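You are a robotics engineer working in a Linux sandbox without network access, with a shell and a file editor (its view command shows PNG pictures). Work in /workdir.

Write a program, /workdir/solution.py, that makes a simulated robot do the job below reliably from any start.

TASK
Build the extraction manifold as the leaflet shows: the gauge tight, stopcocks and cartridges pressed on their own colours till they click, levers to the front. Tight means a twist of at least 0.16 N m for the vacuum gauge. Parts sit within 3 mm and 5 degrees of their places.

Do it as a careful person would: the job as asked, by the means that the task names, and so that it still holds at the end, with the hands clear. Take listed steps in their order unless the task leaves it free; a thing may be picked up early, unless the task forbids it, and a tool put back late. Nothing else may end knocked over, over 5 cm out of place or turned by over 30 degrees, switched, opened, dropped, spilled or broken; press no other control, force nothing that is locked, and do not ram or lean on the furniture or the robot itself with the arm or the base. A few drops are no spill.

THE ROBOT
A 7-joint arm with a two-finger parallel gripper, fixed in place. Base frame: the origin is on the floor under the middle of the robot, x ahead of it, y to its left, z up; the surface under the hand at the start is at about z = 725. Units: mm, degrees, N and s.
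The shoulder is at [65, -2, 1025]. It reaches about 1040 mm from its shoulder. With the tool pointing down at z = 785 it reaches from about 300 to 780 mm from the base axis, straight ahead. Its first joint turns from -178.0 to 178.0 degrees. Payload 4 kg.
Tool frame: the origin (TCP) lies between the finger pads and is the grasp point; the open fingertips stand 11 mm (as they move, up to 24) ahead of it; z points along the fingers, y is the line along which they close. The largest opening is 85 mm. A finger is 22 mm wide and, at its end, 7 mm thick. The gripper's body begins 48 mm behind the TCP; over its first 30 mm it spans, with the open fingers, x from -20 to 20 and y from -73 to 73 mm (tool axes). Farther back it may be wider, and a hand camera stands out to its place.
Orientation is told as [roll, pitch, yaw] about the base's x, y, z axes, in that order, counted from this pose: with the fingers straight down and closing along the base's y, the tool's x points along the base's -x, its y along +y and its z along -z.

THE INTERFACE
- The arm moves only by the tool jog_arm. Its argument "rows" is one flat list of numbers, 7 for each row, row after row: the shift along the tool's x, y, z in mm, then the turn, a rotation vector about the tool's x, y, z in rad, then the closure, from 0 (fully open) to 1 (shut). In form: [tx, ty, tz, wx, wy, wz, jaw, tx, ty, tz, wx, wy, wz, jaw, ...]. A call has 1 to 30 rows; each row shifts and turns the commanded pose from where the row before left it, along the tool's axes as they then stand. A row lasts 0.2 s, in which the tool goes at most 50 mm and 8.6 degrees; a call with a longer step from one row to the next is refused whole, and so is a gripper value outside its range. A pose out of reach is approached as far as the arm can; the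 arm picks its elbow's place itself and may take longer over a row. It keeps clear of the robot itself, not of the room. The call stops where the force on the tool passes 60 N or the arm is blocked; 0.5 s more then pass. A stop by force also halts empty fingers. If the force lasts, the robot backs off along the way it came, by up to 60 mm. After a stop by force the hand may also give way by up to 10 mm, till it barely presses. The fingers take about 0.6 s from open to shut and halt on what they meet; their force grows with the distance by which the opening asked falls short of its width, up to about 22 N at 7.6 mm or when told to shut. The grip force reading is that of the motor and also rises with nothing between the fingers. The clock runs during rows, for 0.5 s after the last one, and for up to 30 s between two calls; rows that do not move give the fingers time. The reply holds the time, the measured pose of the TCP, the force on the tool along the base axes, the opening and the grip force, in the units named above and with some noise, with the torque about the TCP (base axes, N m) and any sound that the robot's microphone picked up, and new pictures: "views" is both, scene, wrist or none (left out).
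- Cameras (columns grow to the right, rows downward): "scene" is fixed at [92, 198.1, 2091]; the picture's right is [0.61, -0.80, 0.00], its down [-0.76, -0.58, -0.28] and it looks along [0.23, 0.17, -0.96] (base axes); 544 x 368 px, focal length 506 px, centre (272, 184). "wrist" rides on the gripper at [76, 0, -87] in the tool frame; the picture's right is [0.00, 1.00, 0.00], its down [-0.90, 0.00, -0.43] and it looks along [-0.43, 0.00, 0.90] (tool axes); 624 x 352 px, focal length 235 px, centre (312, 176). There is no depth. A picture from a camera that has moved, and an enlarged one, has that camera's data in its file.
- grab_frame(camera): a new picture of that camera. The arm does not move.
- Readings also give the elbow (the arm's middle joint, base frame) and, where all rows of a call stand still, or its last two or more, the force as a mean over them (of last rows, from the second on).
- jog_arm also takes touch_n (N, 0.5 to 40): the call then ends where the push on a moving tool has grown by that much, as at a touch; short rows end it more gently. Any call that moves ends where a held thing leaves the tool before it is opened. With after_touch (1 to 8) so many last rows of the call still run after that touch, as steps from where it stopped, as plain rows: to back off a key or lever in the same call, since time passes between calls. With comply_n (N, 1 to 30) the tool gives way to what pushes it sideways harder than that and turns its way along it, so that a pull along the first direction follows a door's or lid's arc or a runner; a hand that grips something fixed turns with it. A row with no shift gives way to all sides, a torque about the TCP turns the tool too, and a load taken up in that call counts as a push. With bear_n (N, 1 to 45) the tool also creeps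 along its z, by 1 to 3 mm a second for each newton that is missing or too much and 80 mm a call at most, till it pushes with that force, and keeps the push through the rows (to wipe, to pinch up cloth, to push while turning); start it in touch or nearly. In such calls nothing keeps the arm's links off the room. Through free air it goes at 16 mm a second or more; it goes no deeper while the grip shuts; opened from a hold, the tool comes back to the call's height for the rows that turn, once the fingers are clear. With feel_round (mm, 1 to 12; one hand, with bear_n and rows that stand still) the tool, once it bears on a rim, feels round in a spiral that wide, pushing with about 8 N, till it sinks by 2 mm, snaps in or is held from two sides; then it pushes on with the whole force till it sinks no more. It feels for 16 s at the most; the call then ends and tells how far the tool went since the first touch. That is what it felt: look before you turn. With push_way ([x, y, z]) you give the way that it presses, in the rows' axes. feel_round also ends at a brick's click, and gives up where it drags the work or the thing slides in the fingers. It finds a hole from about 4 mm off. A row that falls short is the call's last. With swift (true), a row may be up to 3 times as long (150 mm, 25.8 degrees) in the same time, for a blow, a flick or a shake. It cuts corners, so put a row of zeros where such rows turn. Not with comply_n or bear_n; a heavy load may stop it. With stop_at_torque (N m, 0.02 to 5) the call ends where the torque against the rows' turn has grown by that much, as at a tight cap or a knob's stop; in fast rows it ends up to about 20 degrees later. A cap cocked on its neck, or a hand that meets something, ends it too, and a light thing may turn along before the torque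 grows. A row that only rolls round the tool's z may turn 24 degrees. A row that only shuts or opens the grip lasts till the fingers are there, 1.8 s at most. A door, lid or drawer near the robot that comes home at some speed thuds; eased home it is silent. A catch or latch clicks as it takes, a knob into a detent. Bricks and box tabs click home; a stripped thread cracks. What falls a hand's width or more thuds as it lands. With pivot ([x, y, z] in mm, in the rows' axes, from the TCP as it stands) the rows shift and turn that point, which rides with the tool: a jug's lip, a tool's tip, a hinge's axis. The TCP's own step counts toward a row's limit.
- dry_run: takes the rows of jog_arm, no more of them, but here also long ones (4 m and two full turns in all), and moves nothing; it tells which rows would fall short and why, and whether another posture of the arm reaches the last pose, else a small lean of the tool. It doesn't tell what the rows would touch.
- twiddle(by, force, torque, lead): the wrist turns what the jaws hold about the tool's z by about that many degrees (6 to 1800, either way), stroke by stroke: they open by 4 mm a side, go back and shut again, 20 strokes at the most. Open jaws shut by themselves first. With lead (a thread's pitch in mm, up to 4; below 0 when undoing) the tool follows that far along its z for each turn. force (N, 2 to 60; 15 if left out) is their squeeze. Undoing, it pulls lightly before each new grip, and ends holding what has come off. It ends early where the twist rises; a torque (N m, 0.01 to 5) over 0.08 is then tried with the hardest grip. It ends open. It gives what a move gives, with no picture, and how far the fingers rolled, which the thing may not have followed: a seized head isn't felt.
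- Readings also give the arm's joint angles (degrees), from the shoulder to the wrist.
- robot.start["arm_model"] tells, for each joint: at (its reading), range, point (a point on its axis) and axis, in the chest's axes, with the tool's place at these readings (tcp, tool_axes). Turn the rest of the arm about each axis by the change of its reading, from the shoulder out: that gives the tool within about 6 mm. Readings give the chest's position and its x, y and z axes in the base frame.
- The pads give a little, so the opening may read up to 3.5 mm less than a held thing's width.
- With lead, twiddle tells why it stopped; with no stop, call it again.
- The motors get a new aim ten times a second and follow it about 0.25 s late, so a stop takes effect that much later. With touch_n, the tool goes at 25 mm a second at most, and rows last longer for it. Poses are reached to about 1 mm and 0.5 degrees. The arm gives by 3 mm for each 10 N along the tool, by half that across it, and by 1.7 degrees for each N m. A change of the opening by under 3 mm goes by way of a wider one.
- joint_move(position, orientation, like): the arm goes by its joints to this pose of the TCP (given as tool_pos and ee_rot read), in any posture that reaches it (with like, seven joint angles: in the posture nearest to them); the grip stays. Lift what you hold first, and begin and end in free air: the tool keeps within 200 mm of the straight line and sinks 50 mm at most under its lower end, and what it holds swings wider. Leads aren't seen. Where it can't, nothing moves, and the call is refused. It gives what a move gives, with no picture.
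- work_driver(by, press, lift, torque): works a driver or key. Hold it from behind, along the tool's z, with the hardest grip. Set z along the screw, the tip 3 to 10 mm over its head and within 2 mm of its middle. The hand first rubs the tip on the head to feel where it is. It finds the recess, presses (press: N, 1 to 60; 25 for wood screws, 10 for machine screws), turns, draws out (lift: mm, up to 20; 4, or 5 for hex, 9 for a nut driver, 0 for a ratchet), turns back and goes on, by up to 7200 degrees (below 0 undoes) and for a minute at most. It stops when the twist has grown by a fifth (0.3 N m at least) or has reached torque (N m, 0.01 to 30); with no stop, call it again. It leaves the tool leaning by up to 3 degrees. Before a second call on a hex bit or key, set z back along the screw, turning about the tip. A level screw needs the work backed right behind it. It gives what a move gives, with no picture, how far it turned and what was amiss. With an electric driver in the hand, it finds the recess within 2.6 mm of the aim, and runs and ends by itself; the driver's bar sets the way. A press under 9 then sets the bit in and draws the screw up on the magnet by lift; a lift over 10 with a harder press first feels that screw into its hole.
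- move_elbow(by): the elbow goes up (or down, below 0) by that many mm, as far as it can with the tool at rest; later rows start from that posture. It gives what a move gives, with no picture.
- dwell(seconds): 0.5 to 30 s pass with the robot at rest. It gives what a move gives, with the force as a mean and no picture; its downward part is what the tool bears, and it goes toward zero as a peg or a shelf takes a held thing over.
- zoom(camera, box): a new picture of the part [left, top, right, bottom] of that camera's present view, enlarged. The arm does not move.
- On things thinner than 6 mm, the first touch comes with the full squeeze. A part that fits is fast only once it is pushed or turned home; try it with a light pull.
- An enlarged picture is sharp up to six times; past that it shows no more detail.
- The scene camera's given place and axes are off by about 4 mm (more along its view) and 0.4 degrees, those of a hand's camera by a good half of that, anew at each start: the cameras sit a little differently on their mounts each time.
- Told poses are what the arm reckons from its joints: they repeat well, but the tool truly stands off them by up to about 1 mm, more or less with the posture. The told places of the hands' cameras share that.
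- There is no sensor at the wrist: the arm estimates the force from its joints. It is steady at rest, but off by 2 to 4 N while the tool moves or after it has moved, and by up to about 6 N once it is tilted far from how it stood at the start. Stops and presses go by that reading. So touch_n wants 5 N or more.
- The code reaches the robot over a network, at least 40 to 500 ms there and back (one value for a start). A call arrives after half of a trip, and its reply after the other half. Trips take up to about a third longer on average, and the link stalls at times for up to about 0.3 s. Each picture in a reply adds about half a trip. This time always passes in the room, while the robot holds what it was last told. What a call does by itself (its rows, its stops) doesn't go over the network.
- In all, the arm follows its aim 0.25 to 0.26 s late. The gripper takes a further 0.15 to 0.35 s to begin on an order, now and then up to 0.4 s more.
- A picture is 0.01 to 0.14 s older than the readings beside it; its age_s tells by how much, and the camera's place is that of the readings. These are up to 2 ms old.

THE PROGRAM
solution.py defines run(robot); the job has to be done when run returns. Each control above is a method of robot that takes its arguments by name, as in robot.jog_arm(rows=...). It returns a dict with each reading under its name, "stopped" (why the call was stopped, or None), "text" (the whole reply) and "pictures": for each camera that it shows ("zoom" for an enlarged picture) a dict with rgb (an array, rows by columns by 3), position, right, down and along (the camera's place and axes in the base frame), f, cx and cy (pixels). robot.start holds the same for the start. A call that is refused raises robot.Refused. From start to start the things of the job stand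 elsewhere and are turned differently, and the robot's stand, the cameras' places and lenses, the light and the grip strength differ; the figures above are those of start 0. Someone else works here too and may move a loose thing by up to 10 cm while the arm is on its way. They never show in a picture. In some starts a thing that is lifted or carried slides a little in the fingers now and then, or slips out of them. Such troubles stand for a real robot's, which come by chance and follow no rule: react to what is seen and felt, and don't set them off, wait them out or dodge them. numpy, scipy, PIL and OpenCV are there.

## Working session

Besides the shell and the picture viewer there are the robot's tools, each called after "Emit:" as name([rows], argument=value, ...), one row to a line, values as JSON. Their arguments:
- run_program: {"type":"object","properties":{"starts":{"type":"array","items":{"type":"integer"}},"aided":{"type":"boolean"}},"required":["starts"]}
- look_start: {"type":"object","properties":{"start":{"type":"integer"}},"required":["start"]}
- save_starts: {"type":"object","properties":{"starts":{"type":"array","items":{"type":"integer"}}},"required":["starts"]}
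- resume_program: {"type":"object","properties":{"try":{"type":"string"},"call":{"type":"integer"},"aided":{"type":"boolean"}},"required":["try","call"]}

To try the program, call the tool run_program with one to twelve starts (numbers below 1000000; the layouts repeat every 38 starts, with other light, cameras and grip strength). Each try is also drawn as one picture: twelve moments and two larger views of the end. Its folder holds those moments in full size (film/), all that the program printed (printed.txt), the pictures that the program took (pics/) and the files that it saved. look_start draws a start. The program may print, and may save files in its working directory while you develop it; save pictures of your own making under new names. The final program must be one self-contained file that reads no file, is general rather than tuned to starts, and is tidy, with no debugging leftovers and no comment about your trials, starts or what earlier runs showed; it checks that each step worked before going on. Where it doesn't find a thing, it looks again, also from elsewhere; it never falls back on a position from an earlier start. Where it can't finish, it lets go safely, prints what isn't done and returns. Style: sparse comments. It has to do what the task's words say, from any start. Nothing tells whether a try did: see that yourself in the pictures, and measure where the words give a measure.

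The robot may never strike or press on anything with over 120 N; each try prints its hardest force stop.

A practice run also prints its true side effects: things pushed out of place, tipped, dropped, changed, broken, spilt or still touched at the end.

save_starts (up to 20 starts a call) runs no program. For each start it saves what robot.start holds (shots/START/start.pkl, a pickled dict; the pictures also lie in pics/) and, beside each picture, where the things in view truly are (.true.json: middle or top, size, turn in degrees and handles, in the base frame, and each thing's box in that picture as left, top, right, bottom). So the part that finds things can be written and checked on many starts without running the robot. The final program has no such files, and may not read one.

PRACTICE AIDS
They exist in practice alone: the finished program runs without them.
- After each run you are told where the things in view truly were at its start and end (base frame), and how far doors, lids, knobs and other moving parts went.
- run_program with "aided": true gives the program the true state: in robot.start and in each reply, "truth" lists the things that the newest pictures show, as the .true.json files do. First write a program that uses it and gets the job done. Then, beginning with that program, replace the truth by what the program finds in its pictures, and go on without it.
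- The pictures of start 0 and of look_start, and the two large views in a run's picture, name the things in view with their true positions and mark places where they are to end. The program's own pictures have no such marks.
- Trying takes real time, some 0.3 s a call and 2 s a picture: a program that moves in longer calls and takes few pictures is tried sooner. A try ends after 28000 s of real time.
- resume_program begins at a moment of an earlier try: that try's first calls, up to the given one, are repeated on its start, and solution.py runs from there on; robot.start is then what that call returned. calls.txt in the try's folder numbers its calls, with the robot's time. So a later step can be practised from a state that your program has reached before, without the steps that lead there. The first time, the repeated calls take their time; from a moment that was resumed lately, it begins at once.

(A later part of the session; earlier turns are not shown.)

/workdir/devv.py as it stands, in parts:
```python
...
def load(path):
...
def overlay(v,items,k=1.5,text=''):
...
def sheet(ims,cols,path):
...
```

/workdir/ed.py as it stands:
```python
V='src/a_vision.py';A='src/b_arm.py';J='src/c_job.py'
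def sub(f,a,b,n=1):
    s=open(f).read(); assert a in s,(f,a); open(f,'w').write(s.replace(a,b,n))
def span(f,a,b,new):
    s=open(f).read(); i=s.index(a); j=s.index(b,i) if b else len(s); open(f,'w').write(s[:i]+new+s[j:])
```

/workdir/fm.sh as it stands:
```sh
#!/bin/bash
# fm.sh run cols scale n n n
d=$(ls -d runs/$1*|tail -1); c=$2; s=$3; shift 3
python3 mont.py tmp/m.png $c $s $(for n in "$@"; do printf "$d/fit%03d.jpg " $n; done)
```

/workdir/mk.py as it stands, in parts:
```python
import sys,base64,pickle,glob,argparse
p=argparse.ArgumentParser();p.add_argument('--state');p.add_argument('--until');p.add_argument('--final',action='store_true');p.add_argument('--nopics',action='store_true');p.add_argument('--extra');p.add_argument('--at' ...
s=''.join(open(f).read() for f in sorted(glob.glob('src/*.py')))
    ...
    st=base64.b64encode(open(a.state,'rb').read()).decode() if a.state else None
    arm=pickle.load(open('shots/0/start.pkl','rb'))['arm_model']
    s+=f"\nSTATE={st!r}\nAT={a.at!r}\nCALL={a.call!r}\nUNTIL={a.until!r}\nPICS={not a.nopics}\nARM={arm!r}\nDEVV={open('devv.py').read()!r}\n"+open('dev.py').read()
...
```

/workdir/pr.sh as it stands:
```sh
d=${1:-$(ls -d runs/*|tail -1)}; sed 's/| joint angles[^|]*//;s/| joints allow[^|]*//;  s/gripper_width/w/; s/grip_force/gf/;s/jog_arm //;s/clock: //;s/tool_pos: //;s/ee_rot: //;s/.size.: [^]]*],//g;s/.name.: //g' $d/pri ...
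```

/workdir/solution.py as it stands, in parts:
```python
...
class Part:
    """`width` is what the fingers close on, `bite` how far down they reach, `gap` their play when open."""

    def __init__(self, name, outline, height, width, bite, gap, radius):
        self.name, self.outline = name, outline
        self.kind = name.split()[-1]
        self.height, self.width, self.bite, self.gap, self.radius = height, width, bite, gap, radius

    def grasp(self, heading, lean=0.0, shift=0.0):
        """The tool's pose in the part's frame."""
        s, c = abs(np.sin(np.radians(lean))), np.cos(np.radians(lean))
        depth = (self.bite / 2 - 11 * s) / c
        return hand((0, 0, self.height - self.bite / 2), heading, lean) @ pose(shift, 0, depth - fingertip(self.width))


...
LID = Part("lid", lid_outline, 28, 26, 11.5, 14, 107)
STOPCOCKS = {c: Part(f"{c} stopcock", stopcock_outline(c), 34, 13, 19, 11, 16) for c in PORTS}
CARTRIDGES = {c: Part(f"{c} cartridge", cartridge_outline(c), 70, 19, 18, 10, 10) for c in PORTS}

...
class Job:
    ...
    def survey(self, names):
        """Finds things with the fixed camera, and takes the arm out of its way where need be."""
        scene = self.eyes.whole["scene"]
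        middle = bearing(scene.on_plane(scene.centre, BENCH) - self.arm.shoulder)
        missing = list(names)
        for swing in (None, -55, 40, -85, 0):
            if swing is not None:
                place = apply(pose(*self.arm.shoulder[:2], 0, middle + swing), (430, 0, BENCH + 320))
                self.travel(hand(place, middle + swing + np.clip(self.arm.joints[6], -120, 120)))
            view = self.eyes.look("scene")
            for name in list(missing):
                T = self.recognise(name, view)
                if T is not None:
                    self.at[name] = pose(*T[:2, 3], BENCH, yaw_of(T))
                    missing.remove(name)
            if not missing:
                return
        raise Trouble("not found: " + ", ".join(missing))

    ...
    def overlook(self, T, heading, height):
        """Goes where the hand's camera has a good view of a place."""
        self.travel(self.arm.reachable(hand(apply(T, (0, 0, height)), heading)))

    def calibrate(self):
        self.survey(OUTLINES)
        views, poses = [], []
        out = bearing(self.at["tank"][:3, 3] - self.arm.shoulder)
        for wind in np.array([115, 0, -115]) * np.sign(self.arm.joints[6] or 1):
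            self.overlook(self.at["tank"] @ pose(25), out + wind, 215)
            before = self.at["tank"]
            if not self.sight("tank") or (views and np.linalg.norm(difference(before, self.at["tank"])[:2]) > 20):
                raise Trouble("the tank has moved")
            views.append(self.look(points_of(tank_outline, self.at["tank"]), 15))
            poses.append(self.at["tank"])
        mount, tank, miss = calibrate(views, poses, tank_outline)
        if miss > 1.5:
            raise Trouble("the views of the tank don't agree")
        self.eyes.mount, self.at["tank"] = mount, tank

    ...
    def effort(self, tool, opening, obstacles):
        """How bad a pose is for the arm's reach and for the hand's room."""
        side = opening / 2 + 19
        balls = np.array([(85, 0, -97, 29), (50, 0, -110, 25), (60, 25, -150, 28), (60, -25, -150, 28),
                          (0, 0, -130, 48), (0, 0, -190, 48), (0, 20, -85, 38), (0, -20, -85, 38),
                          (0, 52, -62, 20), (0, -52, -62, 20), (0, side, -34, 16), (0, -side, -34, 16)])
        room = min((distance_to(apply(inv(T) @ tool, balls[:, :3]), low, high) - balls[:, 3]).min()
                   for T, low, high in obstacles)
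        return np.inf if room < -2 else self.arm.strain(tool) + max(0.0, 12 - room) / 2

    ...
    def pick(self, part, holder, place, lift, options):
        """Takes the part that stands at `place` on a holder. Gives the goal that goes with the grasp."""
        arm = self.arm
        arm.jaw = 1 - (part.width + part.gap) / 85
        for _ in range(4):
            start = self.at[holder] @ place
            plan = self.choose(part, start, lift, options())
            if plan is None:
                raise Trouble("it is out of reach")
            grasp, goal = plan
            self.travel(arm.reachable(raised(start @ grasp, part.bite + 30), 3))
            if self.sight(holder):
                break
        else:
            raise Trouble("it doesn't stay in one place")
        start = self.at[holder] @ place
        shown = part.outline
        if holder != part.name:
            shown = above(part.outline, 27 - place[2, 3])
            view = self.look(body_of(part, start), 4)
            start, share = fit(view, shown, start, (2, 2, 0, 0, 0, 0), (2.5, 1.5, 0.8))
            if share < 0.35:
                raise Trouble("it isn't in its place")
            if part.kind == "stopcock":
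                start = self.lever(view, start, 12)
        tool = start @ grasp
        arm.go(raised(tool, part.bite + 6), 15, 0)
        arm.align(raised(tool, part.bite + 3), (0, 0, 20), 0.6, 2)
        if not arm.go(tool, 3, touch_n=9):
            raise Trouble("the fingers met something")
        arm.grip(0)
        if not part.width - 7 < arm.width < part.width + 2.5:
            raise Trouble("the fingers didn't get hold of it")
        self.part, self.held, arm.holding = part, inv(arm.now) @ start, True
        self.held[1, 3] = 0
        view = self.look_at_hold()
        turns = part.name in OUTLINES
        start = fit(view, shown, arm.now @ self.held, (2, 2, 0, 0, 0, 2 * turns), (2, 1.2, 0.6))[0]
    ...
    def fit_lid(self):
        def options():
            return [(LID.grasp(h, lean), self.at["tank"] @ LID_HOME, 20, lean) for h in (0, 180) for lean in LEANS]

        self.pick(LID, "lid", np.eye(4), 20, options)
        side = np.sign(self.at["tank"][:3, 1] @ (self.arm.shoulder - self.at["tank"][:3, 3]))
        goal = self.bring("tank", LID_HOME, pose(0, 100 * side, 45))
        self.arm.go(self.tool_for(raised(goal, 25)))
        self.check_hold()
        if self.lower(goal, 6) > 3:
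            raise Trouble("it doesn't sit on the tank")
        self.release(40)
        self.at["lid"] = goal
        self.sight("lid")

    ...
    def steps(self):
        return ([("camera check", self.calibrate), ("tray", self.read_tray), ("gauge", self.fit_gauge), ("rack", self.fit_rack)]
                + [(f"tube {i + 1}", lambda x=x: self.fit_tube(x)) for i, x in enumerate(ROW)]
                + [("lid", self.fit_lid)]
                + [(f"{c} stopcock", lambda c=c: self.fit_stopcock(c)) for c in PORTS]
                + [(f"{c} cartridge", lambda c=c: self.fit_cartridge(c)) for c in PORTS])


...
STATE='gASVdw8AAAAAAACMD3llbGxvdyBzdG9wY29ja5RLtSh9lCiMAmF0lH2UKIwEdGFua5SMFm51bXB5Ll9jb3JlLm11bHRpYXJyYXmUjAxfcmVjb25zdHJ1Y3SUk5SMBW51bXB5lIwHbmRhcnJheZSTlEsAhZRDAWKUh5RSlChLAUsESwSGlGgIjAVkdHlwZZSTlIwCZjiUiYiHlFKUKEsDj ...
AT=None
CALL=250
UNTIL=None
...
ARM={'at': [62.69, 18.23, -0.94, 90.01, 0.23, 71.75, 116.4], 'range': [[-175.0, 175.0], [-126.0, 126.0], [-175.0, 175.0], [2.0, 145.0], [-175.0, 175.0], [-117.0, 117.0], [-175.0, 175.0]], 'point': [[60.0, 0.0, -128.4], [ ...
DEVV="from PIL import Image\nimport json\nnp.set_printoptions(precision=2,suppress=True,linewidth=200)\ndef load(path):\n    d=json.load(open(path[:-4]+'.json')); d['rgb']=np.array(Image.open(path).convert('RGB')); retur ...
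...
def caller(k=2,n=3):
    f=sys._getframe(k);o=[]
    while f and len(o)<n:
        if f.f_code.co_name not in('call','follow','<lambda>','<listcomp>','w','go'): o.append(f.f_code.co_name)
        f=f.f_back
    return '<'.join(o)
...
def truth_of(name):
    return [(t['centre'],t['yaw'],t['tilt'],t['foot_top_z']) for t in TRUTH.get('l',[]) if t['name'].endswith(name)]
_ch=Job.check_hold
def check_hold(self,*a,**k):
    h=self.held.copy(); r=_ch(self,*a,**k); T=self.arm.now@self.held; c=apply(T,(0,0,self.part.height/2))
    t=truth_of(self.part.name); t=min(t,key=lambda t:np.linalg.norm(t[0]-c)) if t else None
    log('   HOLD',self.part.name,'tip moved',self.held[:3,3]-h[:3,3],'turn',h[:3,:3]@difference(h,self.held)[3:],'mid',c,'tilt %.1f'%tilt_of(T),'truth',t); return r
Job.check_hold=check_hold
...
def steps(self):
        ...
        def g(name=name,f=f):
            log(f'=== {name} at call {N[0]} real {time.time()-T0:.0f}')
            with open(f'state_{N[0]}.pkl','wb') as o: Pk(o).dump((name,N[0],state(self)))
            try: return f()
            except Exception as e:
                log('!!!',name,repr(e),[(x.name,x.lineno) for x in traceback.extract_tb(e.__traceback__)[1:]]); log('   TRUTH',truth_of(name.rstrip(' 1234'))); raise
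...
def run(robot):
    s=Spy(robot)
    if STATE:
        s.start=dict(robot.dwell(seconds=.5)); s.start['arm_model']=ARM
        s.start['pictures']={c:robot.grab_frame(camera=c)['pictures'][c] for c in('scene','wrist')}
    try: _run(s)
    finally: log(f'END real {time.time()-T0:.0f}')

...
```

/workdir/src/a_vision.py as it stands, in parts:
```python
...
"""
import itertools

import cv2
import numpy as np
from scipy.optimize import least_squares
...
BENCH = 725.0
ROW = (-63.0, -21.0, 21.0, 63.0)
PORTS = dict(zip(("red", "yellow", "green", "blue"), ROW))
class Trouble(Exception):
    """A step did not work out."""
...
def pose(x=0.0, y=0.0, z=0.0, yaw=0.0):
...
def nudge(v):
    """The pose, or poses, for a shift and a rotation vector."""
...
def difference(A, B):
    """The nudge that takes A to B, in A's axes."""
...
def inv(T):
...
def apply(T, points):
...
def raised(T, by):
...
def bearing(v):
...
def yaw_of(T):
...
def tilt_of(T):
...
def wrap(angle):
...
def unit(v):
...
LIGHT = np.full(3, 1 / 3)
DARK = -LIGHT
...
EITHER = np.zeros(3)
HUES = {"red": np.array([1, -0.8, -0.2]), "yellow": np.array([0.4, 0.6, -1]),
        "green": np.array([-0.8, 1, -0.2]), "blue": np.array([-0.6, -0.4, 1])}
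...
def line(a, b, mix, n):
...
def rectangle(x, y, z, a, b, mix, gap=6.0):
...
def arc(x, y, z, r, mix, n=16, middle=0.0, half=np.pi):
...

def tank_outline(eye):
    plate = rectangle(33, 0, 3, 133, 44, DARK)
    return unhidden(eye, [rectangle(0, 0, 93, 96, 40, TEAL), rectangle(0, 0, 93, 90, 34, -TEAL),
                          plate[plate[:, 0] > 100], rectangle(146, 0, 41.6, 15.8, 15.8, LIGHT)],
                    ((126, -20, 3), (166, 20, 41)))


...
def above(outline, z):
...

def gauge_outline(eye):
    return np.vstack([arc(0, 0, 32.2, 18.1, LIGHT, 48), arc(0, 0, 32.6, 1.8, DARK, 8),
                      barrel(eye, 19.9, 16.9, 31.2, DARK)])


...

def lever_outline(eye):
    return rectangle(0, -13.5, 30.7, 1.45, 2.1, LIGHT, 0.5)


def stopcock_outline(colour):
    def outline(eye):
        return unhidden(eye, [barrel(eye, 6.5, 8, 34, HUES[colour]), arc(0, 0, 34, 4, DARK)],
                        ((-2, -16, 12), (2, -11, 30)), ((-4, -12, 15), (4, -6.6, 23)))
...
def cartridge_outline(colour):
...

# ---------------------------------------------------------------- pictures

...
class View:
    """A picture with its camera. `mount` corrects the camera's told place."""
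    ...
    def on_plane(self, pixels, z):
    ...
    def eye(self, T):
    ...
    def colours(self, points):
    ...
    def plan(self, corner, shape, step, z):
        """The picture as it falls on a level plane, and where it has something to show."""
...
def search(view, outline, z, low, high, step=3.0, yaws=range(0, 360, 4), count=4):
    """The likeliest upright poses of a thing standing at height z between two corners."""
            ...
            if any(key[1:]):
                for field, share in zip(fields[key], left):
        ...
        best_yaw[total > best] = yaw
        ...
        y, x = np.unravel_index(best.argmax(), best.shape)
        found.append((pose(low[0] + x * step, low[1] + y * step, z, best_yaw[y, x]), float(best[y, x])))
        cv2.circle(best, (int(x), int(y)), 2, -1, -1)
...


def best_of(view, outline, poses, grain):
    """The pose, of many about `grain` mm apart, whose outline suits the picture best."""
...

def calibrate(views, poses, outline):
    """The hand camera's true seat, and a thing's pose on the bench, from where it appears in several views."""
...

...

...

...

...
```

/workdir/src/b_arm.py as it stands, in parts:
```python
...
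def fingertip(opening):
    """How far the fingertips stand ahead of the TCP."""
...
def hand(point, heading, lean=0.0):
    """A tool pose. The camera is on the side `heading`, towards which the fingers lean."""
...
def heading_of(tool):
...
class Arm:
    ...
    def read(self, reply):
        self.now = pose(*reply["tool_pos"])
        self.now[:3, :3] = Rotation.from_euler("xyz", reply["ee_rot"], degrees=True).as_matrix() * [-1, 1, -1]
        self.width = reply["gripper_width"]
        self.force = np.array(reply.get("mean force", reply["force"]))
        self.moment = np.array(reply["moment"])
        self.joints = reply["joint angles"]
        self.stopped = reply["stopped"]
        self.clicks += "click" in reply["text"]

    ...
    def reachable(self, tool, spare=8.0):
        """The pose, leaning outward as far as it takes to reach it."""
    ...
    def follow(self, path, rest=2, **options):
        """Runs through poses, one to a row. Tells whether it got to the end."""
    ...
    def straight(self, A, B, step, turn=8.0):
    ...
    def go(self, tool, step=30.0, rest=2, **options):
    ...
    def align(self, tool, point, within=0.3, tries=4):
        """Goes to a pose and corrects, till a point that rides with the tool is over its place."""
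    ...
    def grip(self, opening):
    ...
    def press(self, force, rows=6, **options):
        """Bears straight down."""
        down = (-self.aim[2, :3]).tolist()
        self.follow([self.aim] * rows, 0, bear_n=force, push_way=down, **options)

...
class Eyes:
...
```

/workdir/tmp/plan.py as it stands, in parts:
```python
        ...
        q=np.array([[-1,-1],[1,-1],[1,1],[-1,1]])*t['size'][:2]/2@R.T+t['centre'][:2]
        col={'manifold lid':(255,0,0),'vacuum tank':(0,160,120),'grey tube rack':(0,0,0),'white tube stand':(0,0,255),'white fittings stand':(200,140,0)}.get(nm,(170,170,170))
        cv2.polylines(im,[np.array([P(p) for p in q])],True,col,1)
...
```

View /workdir/tmp/m.png

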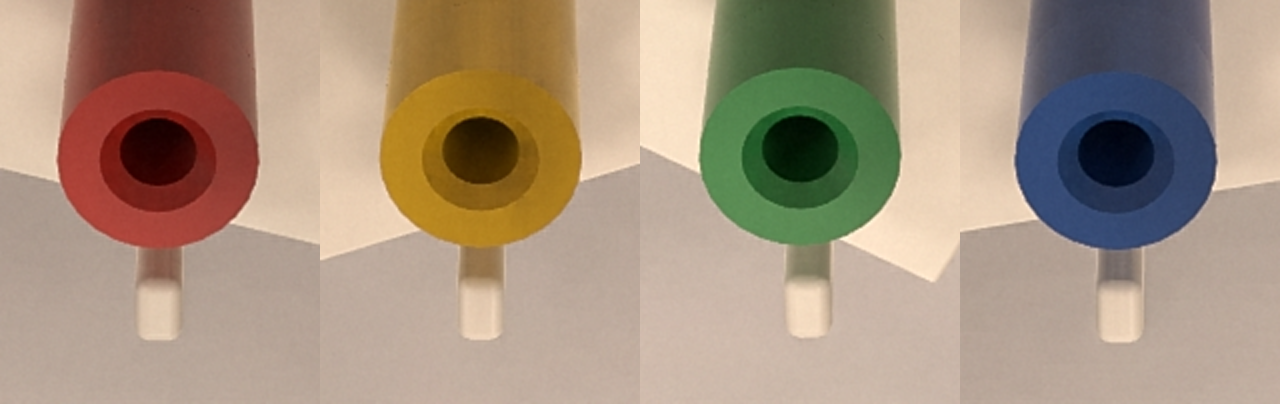

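```bash
cd /workdir && cat > src/c_job.py <<'E'


# ---------------------------------------------------------------- the things

class Thing:
    def __init__(self, name, outline, *boxes):
        self.name, self.outline, self.boxes = name, outline, boxes
        self.height = max(high[2] for _, high in boxes)
        self.corners = np.array([corner for box in boxes for corner in itertools.product(*zip(*box))], float)

    def gripped(self, width, bite, gap):
        """`width` is what the fingers close on, `bite` how far down they reach, `gap` their play when open."""
        self.width, self.bite, self.gap = width, bite, gap
        return self

    def grasp(self, heading, lean=0.0, shift=0.0):
        """The tool's pose in the thing's frame."""
        s, c = abs(np.sin(np.radians(lean))), np.cos(np.radians(lean))
        depth = (self.bite / 2 - 11 * s) / c
        return hand((0, 0, self.height - self.bite / 2), heading, lean) @ pose(shift, 0, depth - fingertip(self.width))


def box(a, b, height):
    return (-a, -b, 0), (a, b, height)


TANK = Thing("tank", tank_outline, box(99, 44, 93), ((98, -44, 0), (166, 44, 42)))
TRAY = Thing("fittings stand", tray_outline, ((-84, -66, 0), (84, 74, 28)))
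STAND = Thing("tube stand", stand_outline, box(84, 22, 26))
RACK = Thing("rack", rack_outline, box(89, 33, 8), box(86, 15, 37), box(8, 5, 71)).gripped(16, 22, 14)
LID = Thing("lid", lid_outline, box(98, 42, 14), box(84, 13, 28)).gripped(26, 11.5, 14)
GAUGE = Thing("gauge", gauge_outline, box(19, 19, 32)).gripped(40, 11, 12)
TUBES = [Thing(f"tube {i + 1}", tube_outline, box(7.5, 7.5, 66)).gripped(16, 18, 11) for i in range(4)]
STOPCOCKS = {c: Thing(f"{c} stopcock", stopcock_outline(c), box(6.5, 6.5, 34), ((-3, -16, 11), (3, 0, 31)))
             .gripped(13, 19, 11) for c in PORTS}
CARTRIDGES = {c: Thing(f"{c} cartridge", cartridge_outline(c), box(7, 7, 66), ((-9, -9, 66), (9, 9, 70)))
              .gripped(19, 18, 10) for c in PORTS}

LARGE = (TANK, TRAY, RACK, STAND, LID)
REVERSED = {RACK: pose(yaw=180), STAND: pose(yaw=180), TRAY: pose(0, 8, 0, 180)}
STANDING = (8, 8, 1.5, 0, 0, 3)
SLIDING = (5, 1, 5, 0, 8, 0)
LEANS = (0, 4, 8, 12, 16, 20, 25, 30, 35)

GAUGE_SLOT = pose(0, 54, 19)
GAUGE_HOME = pose(146, 0, 33.2)
THREAD_TURN, THREAD_LENGTH = 1080, 3.8
RACK_HOME = pose(0, 0, 13)
LID_HOME = pose(0, 0, 87)


class OutOfReach(Trouble):
    """No grasp can be reached."""


def distance_to(points, low, high):
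    return np.linalg.norm(np.maximum(0, np.maximum(np.subtract(low, points), np.subtract(points, high))), axis=-1)


# ---------------------------------------------------------------- finding and handling

class Handler:
    """Keeps track of where things are, and moves them."""

    def __init__(self, robot):
        self.arm = Arm(robot)
        self.eyes = Eyes(robot, self.arm)
        self.places = {}
        self.part = self.held = self.goal = self.first_hold = None

    def where(self, thing):
        if thing is None:
            return np.eye(4)
        holder, place = self.places[thing]
        return self.where(holder) @ place

    def note(self, thing, holder, T):
        self.places[thing] = holder, inv(self.where(holder)) @ T

    # -- finding things

    def recognise(self, thing, view, near=None, radius=150.0):
        """A large thing's pose in a picture, or None."""
        outline = thing.outline
        if near is not None:
            found = search(view, outline, near[2, 3], near[:2, 3] - radius, near[:2, 3] + radius, 2.5, count=2)
            fits = [fit(view, outline, T, STANDING, (5, 3, 2, 1.2, 0.8)) for T in found]
        else:
            corners = view.on_plane(view.size * [[0, 0], [1, 0], [0, 1], [1, 1]], BENCH)[:, :2]
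            low, high = (np.clip(c, self.arm.shoulder[:2] - 980, self.arm.shoulder[:2] + 980)
                         for c in (corners.min(0), corners.max(0)))
            T = search(view, outline, BENCH, low, high, count=1)[0]
            view = self.eyes.look("scene", apply(T, thing.corners), 20)
            fits = [fit(view, outline, T, (8, 8, 8, 0, 0, 3), (5, 3, 2, 1.2))]
        T, share = max(fits, key=lambda f: f[1])
        if share < 0.45:
            return None
        if thing is TRAY and GAUGE not in self.places:
            return max((T, T @ REVERSED[TRAY]), key=lambda T: fit(view, gauge_outline, T @ GAUGE_SLOT, STANDING)[1])
        if thing in REVERSED and thing in self.places and T[:2, 0] @ self.where(thing)[:2, 0] < 0:
            return T @ REVERSED[thing]
        return T

    def survey(self, things):
        """Finds things with the fixed camera, and takes the arm out of its way where need be."""
        scene = self.eyes.whole["scene"]
        middle = bearing(scene.on_plane(scene.centre, BENCH) - self.arm.shoulder)
        missing = list(things)
        for swing in (None, -55, 40, -85, 0):
            if swing is not None:
                place = apply(pose(*self.arm.shoulder[:2], 0, middle + swing), (430, 0, BENCH + 320))
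                self.travel(hand(place, middle + swing + np.clip(self.arm.joints[6], -120, 120)))
            view = self.eyes.look("scene")
            for thing in list(missing):
                T = self.recognise(thing, view)
                if T is not None:
                    self.note(thing, None, pose(*T[:2, 3], BENCH, yaw_of(T)))
                    missing.remove(thing)
            if not missing:
                return
        raise Trouble("not found: " + ", ".join(thing.name for thing in missing))

    def look(self, thing=None, T=None, margin=6.0):
        """A picture from the hand, enlarged round a thing."""
        points = thing and apply(self.where(thing) if T is None else T, thing.corners)
        view = self.eyes.look("wrist", points, margin)
        for other in self.places:
            if other is not thing and (other not in LARGE or other is self.part):
                T = self.arm.now @ self.held if other is self.part else self.where(other)
                view.blinds += [(T, *box) for box in other.boxes]
        return view

    def sight(self, thing):
        """Measures a large thing from where the hand is. Tells whether it was about where it was thought to be."""
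        holder, before = self.places[thing][0], self.where(thing)
        view = self.look(thing, margin=12)
        T, share = fit(view, thing.outline, before, STANDING)
        if share < 0.6:
            T = self.recognise(thing, view, before, 20)
        if T is None:
            T = self.recognise(thing, self.look(), before)
        if T is None:
            self.survey([holder or thing])
            return False
        self.note(thing, holder, T)
        moved = difference(before, T)
        return np.hypot(*moved[:2]) < 25 and abs(moved[5]) < 8

    def overlook(self, T, heading, height):
        """Goes where the hand's camera has a good view of a place."""
        self.travel(self.arm.reachable(hand(apply(T, (0, 0, height)), heading)))

    # -- moving about

    def obstacles(self, but=None):
        return [(self.where(thing), *box) for thing in self.places for box in thing.boxes
                if thing not in (self.part, but)]

    def effort(self, tool, opening, obstacles):
        """How bad a pose is for the arm's reach and for the hand's room."""
        strain = self.arm.strain(tool)
        if strain == np.inf:
            return strain
        side = opening / 2 + 19
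        balls = np.array([(85, 0, -97, 29), (50, 0, -110, 25), (60, 25, -150, 28), (60, -25, -150, 28),
                          (0, 0, -130, 48), (0, 0, -190, 48), (0, 20, -85, 38), (0, -20, -85, 38),
                          (0, 52, -62, 20), (0, -52, -62, 20), (0, side, -34, 16), (0, -side, -34, 16)])
        room = min((distance_to(apply(inv(T) @ tool, balls[:, :3]), low, high) - balls[:, 3]).min()
                   for T, low, high in obstacles)
        return np.inf if room < -2 else strain + max(0.0, 12 - room) / 2

    def travel(self, tool):
        top = max([BENCH + 93] + [T[2, 3] + high[2] for T, _, high in self.obstacles()])
        hang = 30.0
        if self.part:
            hang = max(hang, np.linalg.norm(self.held[:3, 3]) + (20 if self.part in LARGE else 4))
        self.arm.travel(tool, top + hang + 18)

    def choose(self, part, lift, target, options):
        """The easiest of several (grasp, place on the target, rise over that place, cost)."""
        obstacles, opening = self.obstacles(part), part.width + part.gap
        start, end = self.where(part), self.where(target)
        best, lowest, known = None, np.inf, {}

        def effort(tool, rise):
            key = (np.round(tool, 2) + 0).tobytes()
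            if key not in known:
                known[key] = self.effort(tool, opening, obstacles) + self.arm.strain(raised(tool, rise))
            return known[key]

        for grasp, place, rise, cost in sorted(options, key=lambda option: option[3]):
            if cost >= lowest:
                break
            cost += effort(start @ grasp, lift)
            if cost < lowest:
                cost += effort(end @ place @ grasp, rise)
                cost += abs(self.arm.wind(end @ place @ grasp) - self.arm.wind(start @ grasp)) / 90
            if cost < lowest:
                best, lowest = (grasp, place), cost
        if best is None:
            raise OutOfReach("it is out of reach")
        return best

    # -- picking

    def showing(self, part):
        """The outline of what stands out of a part's holder."""
        holder, place = self.places[part]
        return above(part.outline, holder.height - 1 - place[2, 3]) if holder in (TRAY, STAND) else part.outline

    def pick(self, part, lift, target, options):
        """Takes up a part, with a grasp that also suits one of its places on the target."""
        if self.part is part:
            return
        arm = self.arm
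        arm.jaw = 1 - (part.width + part.gap) / 85
        for _ in range(4):
            grasp, place = self.choose(part, lift, target, options)
            self.travel(arm.reachable(raised(self.where(part) @ grasp, part.bite + 30), 3))
            if self.sight(part if part in LARGE else self.places[part][0]) and arm.spare(self.where(part) @ grasp) > 0:
                break
        else:
            raise Trouble("it doesn't stay in one place")
        start, shown = self.where(part), self.showing(part)
        if part not in LARGE:
            view = self.look(part)
            start, share = fit(view, shown, start, (2, 2, 0, 0, 0, 0), (2.5, 1.5, 0.8))
            if share < 0.35:
                raise Trouble("it isn't in its place")
            if part in STOPCOCKS.values():
                start = find_lever(view, start, 12)
        tool = start @ grasp
        arm.go(raised(tool, part.bite + 6), 15, 0)
        arm.align(raised(tool, part.bite + 3), (0, 0, 20), 0.7, 2)
        if not arm.go(tool, 3, touch_n=9):
            raise Trouble("the fingers met something")
        arm.grip(0)
        start = arm.now @ pose(y=-apply(inv(arm.now) @ start, (0, 0, part.height))[1]) @ inv(arm.now) @ start
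        view = self.look(part, start)
        start, share = fit(view, shown, start, (2, 2, 0, 0, 0, 2 * (part in LARGE)), (2, 1.2, 0.6))
        if share < 0.3 or not part.width - 5 < arm.width < part.width + 2.5:
            raise Trouble("the fingers didn't get a proper hold")
        self.part, self.held, self.goal, arm.holding = part, inv(arm.now) @ start, (target, place), True
        outline = carried(shown, self.held)
        seen, share = fit(view, outline, arm.now, SLIDING, (1.2, 0.8, 0.5))
        self.first_hold = outline, inv(arm.now) @ seen, self.held, share
        arm.go(raised(arm.aim, lift), 8, 0)

    def check_hold(self):
        """Measures how far the part has slid in the fingers since it was taken."""
        outline, first, held, first_share = self.first_hold
        now = self.arm.now
        view = self.eyes.look("wrist", apply(now @ self.held, self.part.corners), 8)
        seen, share = fit(view, outline, now @ self.held @ inv(held) @ first, SLIDING, (1.5, 0.8, 0.5))
        if share < 0.8 * first_share:
            slides = nudge([(x, 0, z, 0, turn, 0) for x in range(-10, 11, 2) for z in range(-8, 17, 2)
                            for turn in range(-21, 22, 3)])
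            other = fit(view, outline, best_of(view, outline, now @ slides @ first, 2), SLIDING, (2, 1.2, 0.8, 0.5))
            seen, share = max((seen, share), other, key=lambda f: f[1])
        slide = inv(now) @ seen @ inv(first)
        way = difference(held, slide @ held)
        moved = np.linalg.norm(way[:3]) > 1.2 or np.linalg.norm(way[3:]) > (1 if self.part in LARGE else 2.5)
        self.held = slide @ held if moved and share > 0.5 * first_share else held

    # -- placing

    def tool_for(self, goal):
        return goal @ inv(self.held)

    def short_of(self, goal):
        return (self.arm.now @ self.held)[2, 3] - goal[2, 3]

    def bring(self, hover):
        """Carries the held part over its place, and measures where that is."""
        target, place = self.goal
        for _ in range(4):
            self.travel(self.arm.reachable(self.tool_for(self.where(target) @ hover @ place), 3))
            if self.sight(TANK if target is RACK else target):
                return self.where(target) @ place
        raise Trouble(f"the {target.name} doesn't stay in one place")

    def lower(self, goal, depth):
        """Lowers the held part into an opening that is `depth` deep, till it touches."""
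        arm, tool = self.arm, self.tool_for(goal)
        arm.go(arm.reachable(raised(tool, depth + 8), 0), 12, 0)
        arm.align(raised(tool, depth + 3), self.held[:3, 3], 0.4, 3)
        path = arm.straight(arm.aim, raised(tool, depth - 3), 1.0)
        arm.follow(path + arm.straight(path[-1], raised(tool, -3), 1.0 + depth / 25), 0, touch_n=7)

    def insert(self, goal, depth, within=3.0):
        arm = self.arm
        self.lower(goal, depth)
        if self.short_of(goal) > max(within - 1, depth - 4):
            arm.press(9, feel_round=4)
            arm.go(raised(arm.aim, -3 - max(0.0, self.short_of(goal))), 1.0 + depth / 25, 0, touch_n=7)
        if self.short_of(goal) > within:
            raise Trouble("it doesn't go down into its place")

    def release(self, rise=30):
        arm, part = self.arm, self.part
        self.places[part], self.part = self.goal, None
        arm.grip(arm.width + part.gap)
        arm.go(arm.reachable(raised(arm.aim, part.bite + 4), 0), 8, 0)
        arm.go(arm.reachable(raised(arm.aim, rise), 3))

    def confirm(self, part, outline=None):
        """Looks whether a small part stands where it was put."""
        goal = self.where(part)
        seen, share = fit(self.look(part), outline or part.outline, goal, (3, 3, 0, 0, 0, 0), (3, 1.5, 0.8))
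        if share < 0.35 or np.linalg.norm(difference(goal, seen)[:3]) > 3:
            raise Trouble("it doesn't stand where it was put")

    def back_off(self):
        """Comes up into free air after a trouble."""
        arm = self.arm
        if not arm.holding:
            self.part = None
            if arm.jaw == 1:
                arm.grip(arm.width + 12)
        self.travel(arm.reachable(raised(arm.now, max(5.0, BENCH + 220 - arm.now[2, 3]))))

    # -- things that are hard to reach

    def fetch(self, part, headings, leans, homes, rise):
        """Takes up the rack or the lid. Where one grasp doesn't do, it rests across the tank for another."""
        options = [(part.grasp(h, lean), home, rise, lean) for h in headings for lean in leans for home in homes]
        options += [(part.grasp(h, lean), pose(0, 0, TANK.height, yaw), 20, 60 + lean + abs(yaw % 180 - 90) / 10)
                    for h in headings for lean in LEANS for yaw in range(0, 360, 15) if 30 < yaw % 180 < 150]
        for _ in range(8):
            try:
                self.pick(part, 20, TANK, options)
            except OutOfReach:
                self.pull(part, headings)
                continue
            if self.goal[1][2, 3] < TANK.height:
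                return
            self.insert(self.bring_large(20), 2, 6)
            self.release()
        raise Trouble("it stays out of reach")

    def bring_large(self, rise):
        """The rack or the lid would hide the tank, so it waits beside it while that is measured."""
        target, place = self.goal
        away = (place @ inv(self.held))[:2, 0]
        goal = self.bring(pose(*-60 * unit(away), 130 - place[2, 3]))
        self.arm.go(self.arm.reachable(self.tool_for(raised(goal, rise + 10)), 0))
        self.check_hold()
        return goal

    def pull(self, part, headings):
        """Draws the rack or the lid a step nearer, with shut fingers hooked behind its ridge."""
        arm = self.arm
        for _ in range(3):
            self.overlook(self.where(part), bearing(self.where(part)[:3, 3] - arm.shoulder), 150)
            if self.sight(part):
                break
        T = self.where(part)
        if T[:3, 1] @ (T[:3, 3] - arm.shoulder) < 0:
            T = T @ pose(yaw=180)
        (a, b, floor), (_, ridge, top) = part.boxes[0][1], part.boxes[1][1]
        obstacles, rim = self.obstacles(part), rectangle(0, 0, floor, a, b, EITHER, 15)[:, :3]
        plans = []
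        for x, lean in itertools.product((-65, 65) if part is RACK else (-65, 0, 65), range(15, 56, 5)):
            behind_ridge = ridge + 7 + 10 * np.tan(np.radians(lean))
            hook = T @ hand((x, behind_ridge, top - 10), 90, lean) @ pose(11, 0, -fingertip(0))
            end = pose(*-57 * T[:3, 1]) @ hook
            shift = 50 / (1 + (x / 80) ** 2)
            after = T @ pose(0, -shift, 0, -np.degrees(shift * x / 80 ** 2))
            room = min(distance_to(apply(inv(at) @ after, rim), low, high).min() for at, low, high in obstacles)
            spare = max(arm.spare(after @ part.grasp(h, 30)) for h in headings)
            plans.append((self.effort(hook, 0, obstacles) + self.effort(end, 0, obstacles) + lean / 4
                          + 8 * max(0.0, 12 - room) - min(spare, 25), hook, end))
        cost, hook, end = min(plans, key=lambda plan: plan[0])
        if cost == np.inf:
            raise Trouble("it is out of reach")
        arm.jaw = 0.98
        self.travel(arm.reachable(raised(hook, 25), 0))
        arm.align(raised(hook, 14), (0, 0, 20), 1.5, 1)
        if arm.go(hook, 4, 0, touch_n=10):
            arm.go(end, 5, 0, touch_n=25)
        arm.go(arm.reachable(pose(*2 * T[:2, 1], 30) @ arm.aim, 0), 10)


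# ---------------------------------------------------------------- the leaflet's steps

class Job(Handler):
    turned = 0.0

    def find_things(self):
        """Finds the large things, and the seat of the hand's camera from three views of the tank."""
        self.survey(LARGE)
        views, poses = [], []
        out = bearing(self.where(TANK)[:3, 3] - self.arm.shoulder)
        for wind in np.array([115, 0, -115]) * np.sign(self.arm.joints[6] or 1):
            self.overlook(self.where(TANK) @ pose(25), out + wind, 215)
            if not self.sight(TANK):
                raise Trouble("the tank has moved")
            views.append(self.look(TANK, margin=12))
            poses.append(self.where(TANK))
        mount, tank, miss = calibrate(views, poses, tank_outline)
        if miss > 1.0:
            raise Trouble("the views of the tank don't agree")
        self.eyes.mount = mount
        self.note(TANK, None, tank)

    def read_tray(self):
        """Notes which colour stands where in the fittings stand, and where the levers point."""
        for _ in range(3):
            self.overlook(self.where(TRAY) @ pose(0, -10), yaw_of(self.where(TRAY)) + 90, 160)
            if self.sight(TRAY):
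                break
        tray = self.where(TRAY)
        view = self.eyes.look("wrist", apply(tray, [(x, y, z) for x in (-75, 75) for y, z in ((-66, 54), (10, 28))]), 4)
        self.places[GAUGE] = TRAY, GAUGE_SLOT
        for parts, y, z, radius, band in ((STOPCOCKS, -48.3, 20, 6, 28), (CARTRIDGES, 0, 3, 7.5, 36)):
            slots = [tray @ pose(x, y, z) for x in ROW]
            tints = []
            for T in slots:
                ring = arc(0, 0, band, radius, EITHER, 9, np.radians(bearing(view.eye(T))), 0.7)[:, :3]
                tints.append(unit(np.median(view.colours(apply(T, ring)), axis=0)))
            order = max(itertools.permutations(PORTS), key=lambda o: sum(t @ HUES[c] for t, c in zip(tints, o)))
            for colour, T in zip(order, slots):
                if parts is STOPCOCKS:
                    T = find_lever(view, fit(view, parts[colour].outline, T, (2, 2, 0, 0, 0, 0), (2, 1))[0], 60)
                self.note(parts[colour], TRAY, T)

    def gauge_strokes(self):
        """The hand's first heading, the span through which it can turn the gauge, and its lean."""
        home = (self.where(TANK) @ GAUGE_HOME)[:3, 3]
        out, obstacles = bearing(home - self.arm.shoulder), self.obstacles(GAUGE)
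        plans = []
        for lean in LEANS:
            def free(wind):
                tool = pose(*home) @ GAUGE.grasp(out + wind, lean)
                return self.effort(tool, 50, obstacles) < np.inf and self.arm.spare(raised(tool, 15)) > 5

            runs = [list(run) for fine, run in itertools.groupby(range(-140, 141, 10), free) if fine]
            plans += [(out + run[-1], run[-1] - run[0], lean) for run in runs if len(run) > 4]
        if not plans:
            raise Trouble("the gauge's block is out of reach")
        return max(plans, key=lambda plan: min(plan[1], 120) + plan[1] / 100 - plan[2])

    def set_gauge(self):
        first, _, lean = self.gauge_strokes()
        first -= yaw_of(self.where(TANK))
        self.pick(GAUGE, 14, TANK, [(GAUGE.grasp(h, lean), GAUGE_HOME @ pose(0, 0, THREAD_LENGTH, first - h), 15, 0)
                                    for h in range(0, 360, 15)])
        goal = self.bring(pose(z=85))
        self.check_hold()
        self.insert(goal, 4.6, 2.8)

    def tighten_gauge(self):
        arm = self.arm
        first, span, lean = self.gauge_strokes()
        home = pose(*(self.where(TANK) @ GAUGE_HOME)[:3, 3])

        def start():
            return raised(home @ GAUGE.grasp(first, lean), THREAD_LENGTH * max(0.0, 1 - self.turned / THREAD_TURN))

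        def swung(tool, angle):
            return home @ pose(yaw=-angle) @ inv(home) @ tool

        def twists(angle):
            """The readings while the hand turns on in small steps."""
            readings = []
            for more in (3, 6, 9, 12):
                arm.go(swung(start(), angle + more), rest=1)
                readings.append(arm.moment[2])
            return np.array(readings)

        if not self.part:
            arm.jaw = 1 - 52 / 85
            self.travel(arm.reachable(raised(start(), 20), 3))
            arm.go(start(), 3, touch_n=9)
        while self.turned < THREAD_TURN + 600:
            if not self.part:
                arm.align(start(), (0, 0, 20), 0.7, 2)
                arm.grip(0)
            sink = THREAD_LENGTH / THREAD_TURN * np.clip(THREAD_TURN - self.turned, 0, span)
            shares = np.linspace(0, 1, int(span / 8) + 2)
            stroke = [raised(swung(arm.aim, span * share), -1 - sink * share) for share in shares]
            free = arm.follow(stroke, 0, stop_at_torque=0.3)
            angle = span if free else np.clip((first - heading_of(arm.now) + 10) % 360 - 10, 0, span)
            self.turned += max(angle, 10)
            self.places[GAUGE], self.part = (TANK, GAUGE_HOME), None
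            arm.grip(50)
            if not free or self.turned > THREAD_TURN:
                angle = max(0, angle - 26)
                arm.follow([swung(start(), angle + more) for more in (20, 13, 6, 0)])
                idle = twists(angle).mean()
                arm.grip(0)
                twist = twists(angle + 12) - idle
                arm.grip(52)
                angle += 24
                if self.turned > 0.8 * THREAD_TURN and (twist.mean() > 0.2 or twist.max() > 0.32):
                    arm.go(arm.reachable(raised(arm.aim, 15), 0), 8, 0)
                    return
            arm.follow([swung(start(), a) for a in np.linspace(angle, 0, int(angle / 8) + 2)])
        self.turned = THREAD_TURN
        raise Trouble("it doesn't come tight")

    def fit_rack(self):
        self.fetch(RACK, (90, 270), LEANS[:3], (RACK_HOME, RACK_HOME @ pose(yaw=180)), 95)
        self.insert(self.bring_large(90), 80)
        self.release(40)
        self.sight_deck()

    def sight_deck(self):
        """Measures the rack in the tank."""
        T, share = fit(self.look(RACK), rack_deck_outline, self.where(RACK), (1, 1, 1, 0, 0, 0.5), (2, 1.2, 0.8))
        if share < 0.3 or np.linalg.norm(difference(self.where(TANK) @ RACK_HOME, T)[:3]) > 3:
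            raise Trouble("the rack doesn't sit in the tank")
        self.note(RACK, TANK, T)

    def fit_tube(self, tube, x):
        options = []
        for side, lean in itertools.product((0, 180), LEANS[:7]):
            off_handle = 3.0 * np.sign(x) * (1 if side == 0 else -1) * (abs(x) < 30)
            options += [(tube.grasp(h, lean, off_handle), pose(x, 0, 3, side - h), 45, lean) for h in range(0, 360, 15)]
        self.pick(tube, 26, RACK, options)
        self.bring(pose(z=92))
        self.check_hold()
        self.sight_deck()
        self.insert(self.where(RACK) @ self.goal[1], 34)
        self.release()
        self.confirm(tube, above(tube.outline, 40))

    def fit_lid(self):
        self.fetch(LID, (0, 180), LEANS, [LID_HOME], 20)
        self.insert(self.bring_large(16), 6)
        self.release(50)
        self.sight(LID)
        if np.linalg.norm(difference(LID_HOME, self.places[LID][1])[:3]) > 3:
            raise Trouble("it doesn't sit on the tank")

    def plug(self, goal):
        """Presses the held part home till it clicks."""
        arm, part = self.arm, self.part
        clicks = arm.clicks
        self.lower(goal, 8)
        if arm.clicks == clicks:
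            arm.press(15, 8)
        if arm.clicks == clicks:
            arm.press(20, feel_round=4)
        if arm.clicks == clicks:
            self.check_hold()
            if self.short_of(goal) > 2:
                raise Trouble("it doesn't click home")
        else:
            arm.press(12, 3)
        self.release()
        self.confirm(part)

    def fit_stopcock(self, colour):
        part = STOPCOCKS[colour]
        self.pick(part, 12, LID, [(part.grasp(h, lean), pose(PORTS[colour], 0, 20), 12, abs(lean) + h / 6)
                                  for h in (90, 270) for lean in LEANS[:6] + (-4, -8, -12)])
        # Against the lid's plain rear the part shows best.
        goal = self.bring(pose(0, 55, 30))
        self.check_hold()
        view = self.eyes.look("wrist", apply(self.arm.now @ self.held, part.corners), 4)
        body = fit(view, above(part.outline, 30), self.arm.now @ self.held, (1, 1, 0, 0, 0, 0), (1, 0.5))[0]
        print('lever', difference(body, find_lever(view, body, 10))[5])
        self.arm.go(self.tool_for(raised(goal, 30)))
        self.sight(LID)
        self.plug(self.where(LID) @ self.goal[1])

    def fit_cartridge(self, colour):
        part = CARTRIDGES[colour]
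        self.pick(part, 29, LID, [
            (part.grasp(h, lean), pose(PORTS[colour], 0, 46, side - h), 12, lean + 3 * abs(np.cos(np.radians(side))))
            for lean in LEANS[:6] for h in range(0, 360, 30) for side in range(0, 360, 30)])
        goal = self.bring(pose(z=30))
        self.check_hold()
        self.plug(goal)

    def steps(self):
        return ([("finding the things", self.find_things), ("reading the colours", self.read_tray),
                 ("gauge", self.set_gauge), ("tightening the gauge", self.tighten_gauge), ("rack", self.fit_rack)]
                + [(tube.name, partial(self.fit_tube, tube, x)) for tube, x in zip(TUBES, ROW)]
                + [("lid", self.fit_lid)]
                + [(f"{c} stopcock", partial(self.fit_stopcock, c)) for c in PORTS]
                + [(f"{c} cartridge", partial(self.fit_cartridge, c)) for c in PORTS])

    def attempt(self, name, step):
        for _ in range(3):
            try:
                step()
                return True
            except Trouble as trouble:
                print(f"{name}: {trouble}")
                with suppress(Trouble):
                    self.back_off()
        return False


def run(robot):
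    job = Job(robot)
    steps = job.steps()
    while steps and job.attempt(*steps[0]):
        steps.pop(0)
    with suppress(Trouble):
        job.back_off()
    print("Not done: " + ", ".join(name for name, _ in steps) if steps else "The manifold is built.")
E
cat > dev.py <<'E'

# ======== DEV
import time, sys, pickle, base64, traceback, os, io
exec(DEVV)
LOG=open('log.txt','w'); N=[0]; NP=[0]; NV=[0]; TRUTH={}; FITS=open('fits.pkl','wb'); JOB=[None]
def log(*a): print(' '.join(' '.join(str(x) for x in a).split()).replace('[ ','['),file=LOG,flush=True)
def caller(k=2,n=3):
    f=sys._getframe(k);o=[]
    while f and len(o)<n:
        if f.f_code.co_name not in('call','follow','<lambda>','<listcomp>','w','go','g','hook'): o.append(f.f_code.co_name)
        f=f.f_back
    return '<'.join(o)
def six(T): return np.r_[T[:3,3],yaw_of(T),tilt_of(T)].round(1)
class Spy:
    def __init__(s,r): s.r=r; s.start=r.start; s.Refused=r.Refused
    def __getattr__(s,name):
        def w(**k):
            try: r=getattr(s.r,name)(**k)
            except s.Refused as e: log('REFUSED',name,e); raise
            N[0]+=1
            if 'truth' in r: TRUTH['l']=r['truth']
            if 'tool_pos' in r:
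                known=('clock','tool_pos','ee_rot','force','mean force','moment','gripper_width','grip_force','joint angles','elbow','joints allow','chest')
                extra=' | '.join('TOUCH' if 'changed by as much' in l else 'TORQUE' if 'torque grew' in l else l[:220] for l in r['text'].split('\n') if not l.startswith(known))
                o=','.join(f'{a[:5]}={b}' for a,b in k.items() if a not in('rows','push_way'))
                j=r['joint angles']
                log(f"#{N[0]} {r['clock']} {name if name!='jog_arm' else len(k['rows'])//7} {caller(2,2)} {o} {r['tool_pos']} {r['ee_rot']} F{r['force']} M{r['moment'][2]} w{r['gripper_width']} j{j[2]:.0f},{j[3]:.0f},{j[6]:.0f} {'>> '+extra if extra else ''}".replace(', ',','))
            return r
        return w
_vi=View.__init__
def hook(s,picture,gains,*a,**k): _vi(s,picture,gains,*a,**k); s.raw=picture['rgb']; s.gains=gains; s.id=None
View.__init__=hook
def keep(view):
    if view.id is None:
        NV[0]+=1; view.id=NV[0]; a=JOB[0].arm
        pickle.dump(('view',view.id,dict(png=cv2.imencode('.png',np.uint8(view.raw))[1],gains=view.gains,T=view.T,told=view.told,f=view.f,centre=view.centre,size=view.size,blinds=view.blinds,now=a.now,width=a.width,truth=TRUTH.get('l'),call=N[0])),FITS)
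    return view.id
_fit=fit
def fit(view,outline,T,slack,*a,**k):
    Q,s=_fit(view,outline,T,slack,*a,**k); NP[0]+=1; nm=outline.__qualname__.split(".")[0].replace('_outline','')
    log(f'fit{NP[0]} {nm} {caller(2,2)} s{s:.2f} d{difference(T,Q).round(1)+0} -> {six(Q)}')
    pickle.dump(('fit',NP[0],dict(view=keep(view),name=nm,by=caller(2,2),step=TRUTH.get('step'),T=T,Q=Q,s=s,pts=outline(view.eye(Q))[:,:3])),FITS); FITS.flush()
    return Q,s
def truth_of(name):
    return [(t['centre'],t['yaw'],t['tilt'],t['foot_top_z']) for t in TRUTH.get('l',[]) if t['name'].endswith(name.rstrip(' 1234'))]
def mid(part,T): return apply(T,(part.corners.min(0)+part.corners.max(0))/2)
_ch=Handler.check_hold
def hook(self,*a,**k):
    h=self.held.copy(); r=_ch(self,*a,**k); T=self.arm.now@self.held; c=mid(self.part,T)
    t=truth_of(self.part.name); t=min(t,key=lambda t:np.linalg.norm(t[0]-c)) if t else None
    d=difference(np.eye(4),self.held@inv(h)).round(1)+0
    log('HOLD',self.part.name,f'SLID {d}' if d.any() else '','tilt %.1f'%tilt_of(T),*(('err',(c-t[0]).round(1),'yaw %.1f'%wrap(yaw_of(T)-t[1]),'true tilt',t[2]) if t else ())); return r
Handler.check_hold=hook
_steps=Job.steps
def state(job):
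    d={k:v for k,v in vars(job).items() if k not in('arm','eyes','first_hold')}
    return d,job.eyes.mount,job.eyes.seat,job.eyes.gains,job.arm.jaw,job.arm.aim,job.arm.holding
ALL={p.name:p for p in [GAUGE,*LARGE,*TUBES,*STOPCOCKS.values(),*CARTRIDGES.values()]}
class Pk(pickle.Pickler):
    def persistent_id(s,o): return o.name if isinstance(o,Thing) else None
class Up(pickle.Unpickler):
    def persistent_load(s,i): return ALL[i]
def steps(self):
    out=[]; L=_steps(self); JOB[0]=self
    if STATE:
        name,N[0],(d,self.eyes.mount,self.eyes.seat,self.eyes.gains,self.arm.jaw,self.arm.aim,self.arm.holding)=Up(io.BytesIO(base64.b64decode(STATE))).load()
        N[0]=(CALL or N[0])+3
        if AT: name=AT; self.arm.aim=self.arm.now; self.arm.jaw=1-self.arm.width/85
        vars(self).update(d); L=L[[n for n,_ in L].index(name):]
    if UNTIL: L=L[:[n for n,_ in L].index(UNTIL)+1]
    L=[(n,f) for n,f in L if not any(s and s in n for s in SKIP.split(','))]
    for name,f in L:
        def g(name=name,f=f):
            log(f'=== {name} at call {N[0]} real {time.time()-T0:.0f}'); TRUTH['step']=name
            with open(f'state_{N[0]}.pkl','wb') as o: Pk(o).dump((name,N[0],state(self)))
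            try: return f()
            except Exception as e:
                log('!!!',name,repr(e),[(x.name,x.lineno) for x in traceback.extract_tb(e.__traceback__)[1:]]); log('TRUTH',truth_of(name)); raise
        out.append((name,g))
    return out
Job.steps=steps
_run=run; T0=time.time()
def run(robot):
    s=Spy(robot)
    if STATE:
        s.start=dict(robot.dwell(seconds=.5)); s.start['arm_model']=ARM
        s.start['pictures']={c:robot.grab_frame(camera=c)['pictures'][c] for c in('scene','wrist')}
    try: _run(s)
    finally: log(f'END real {time.time()-T0:.0f}')
E
cat > fm.py <<'E'
import sys,glob,pickle
exec(open('src/a_vision.py').read()); exec(open('devv.py').read())
def records(run):
    d=sorted(glob.glob(f'runs/{run}*'))[-1]; R={'view':{},'fit':{}}
    with open(d+'/fits.pkl','rb') as f:
        while True:
            try: k,i,v=pickle.load(f)
            except (EOFError,pickle.UnpicklingError): break
            R.setdefault(k,{})[i]=v
    return R
def view_of(R,i):
    d=R['view'][i]; v=View.__new__(View); vars(v).update(d)
    v.raw=cv2.imdecode(d['png'],1); v.image=cv2.GaussianBlur(np.float32(v.raw)*np.float32(d['gains']),(0,0),0.7); return v
if __name__=='__main__':
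    R=records(sys.argv[1]); ims=[]
    for n in sys.argv[4:]:
        if n[0]=='v': ims.append(overlay(view_of(R,int(n[1:])),[],float(sys.argv[3]),n)); continue
        f=R['fit'][int(n)]; v=view_of(R,f['view'])
        ims.append(overlay(v,[(lambda e:f['pts'],f['Q'])],float(sys.argv[3]),f"{n} #{v.call} {f['by']} {f['s']:.2f}"))
    sheet(ims,int(sys.argv[2]),'tmp/m.png')
E
cat > lg.sh <<'E'
#!/bin/bash
# lg.sh run pattern [width]
for d in $(ls -d runs/$1*); do echo "## $d"; grep -E "$2" $d/log.txt | cut -c1-${3:-200}; done
E
chmod +x lg.sh; rm fm.sh
python3 - <<'E'
from ed import *
sub('mk.py',"a=p.parse_args()","p.add_argument('--skip',default='');a=p.parse_args()")
sub('mk.py',"\\nUNTIL=","\\nSKIP={a.skip!r}\\nUNTIL=")
sub(V,"import itertools\n","import itertools\nfrom contextlib import suppress\nfrom functools import partial\n")
sub(V,'''def lever_outline(eye):
    return rectangle(0, -13.5, 30.7, 1.45, 2.1, LIGHT, 0.5)


''','')
sub(V,"arc(0, 0, 34, 4, DARK)],","arc(0, 0, 34, 3.8, DARK),\n                              arc(0, 0, 32.7, 2.5, DARK), arc(0, 0, 34, 6.5, EITHER, 10, np.arctan2(eye[1], eye[0]), 1.2)],")
sub(V,'''def gauge_outline''','''def carried(outline, T):
    """The outline of a thing that lies at T in another frame."""
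    def moved(eye):
        rows = outline(apply(inv(T), eye))
        return np.c_[apply(T, rows[:, :3]), rows[:, 3:6] @ T[:3, :3].T, rows[:, 6:]]
    return moved


def gauge_outline''')
sub(V,"found.append((pose(low[0] + x * step, low[1] + y * step, z, best_yaw[y, x]), float(best[y, x])))","found.append(pose(low[0] + x * step, low[1] + y * step, z, best_yaw[y, x]))")
sub(V,'''def calibrate(''','''def find_lever(view, T, span):
    """A stopcock's pose, turned to where a bar as wide as its lever stands out from both sides."""
    crest = [(-11.4, z) for z in (26, 27.5, 29)] + [(y, 30.7) for y in (-12.3, -13.1, -13.9, -14.7)]
    points = [(x + dx, y, z) for y, z in crest for x in (-2, -1, 1, 2) for dx in (-0.3, 0, 0.3)]
    turns = np.arange(-span, span + 0.1, 0.25)
    seen = np.array([view.colours(apply(T @ pose(yaw=turn), points)) for turn in turns])
    a, b, c, d = np.log(seen.reshape(len(turns), -1, 4, 3, 3).mean(3) + 15).transpose(2, 0, 1, 3)
    score = np.sqrt(np.maximum(0, ((b - a) * (c - d)).sum(2))).sum(1)
    weight = np.maximum(1e-9, score - 0.6 * score.max()) * (np.abs(turns - turns[score.argmax()]) < 4)
    return T @ pose(yaw=np.average(turns, weights=weight))


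def calibrate(''')
sub(A,'''self.clicks += "click" in reply["text"]''','''heard = "".join(line for line in reply["text"].splitlines() if line.startswith("heard"))
        self.clicks += "snap" in heard or "click" in heard''')
sub(J,'''        self.eyes.mount = mount
        self.note(TANK, None, tank)
''','''        self.eyes.mount = mount
        self.note(TANK, None, tank)
        self.places.update({tube: (STAND, pose(x, 0, 5)) for tube, x in zip(TUBES, ROW)})
''')
E
python3 mk.py && echo ok
```

```text
ok
```

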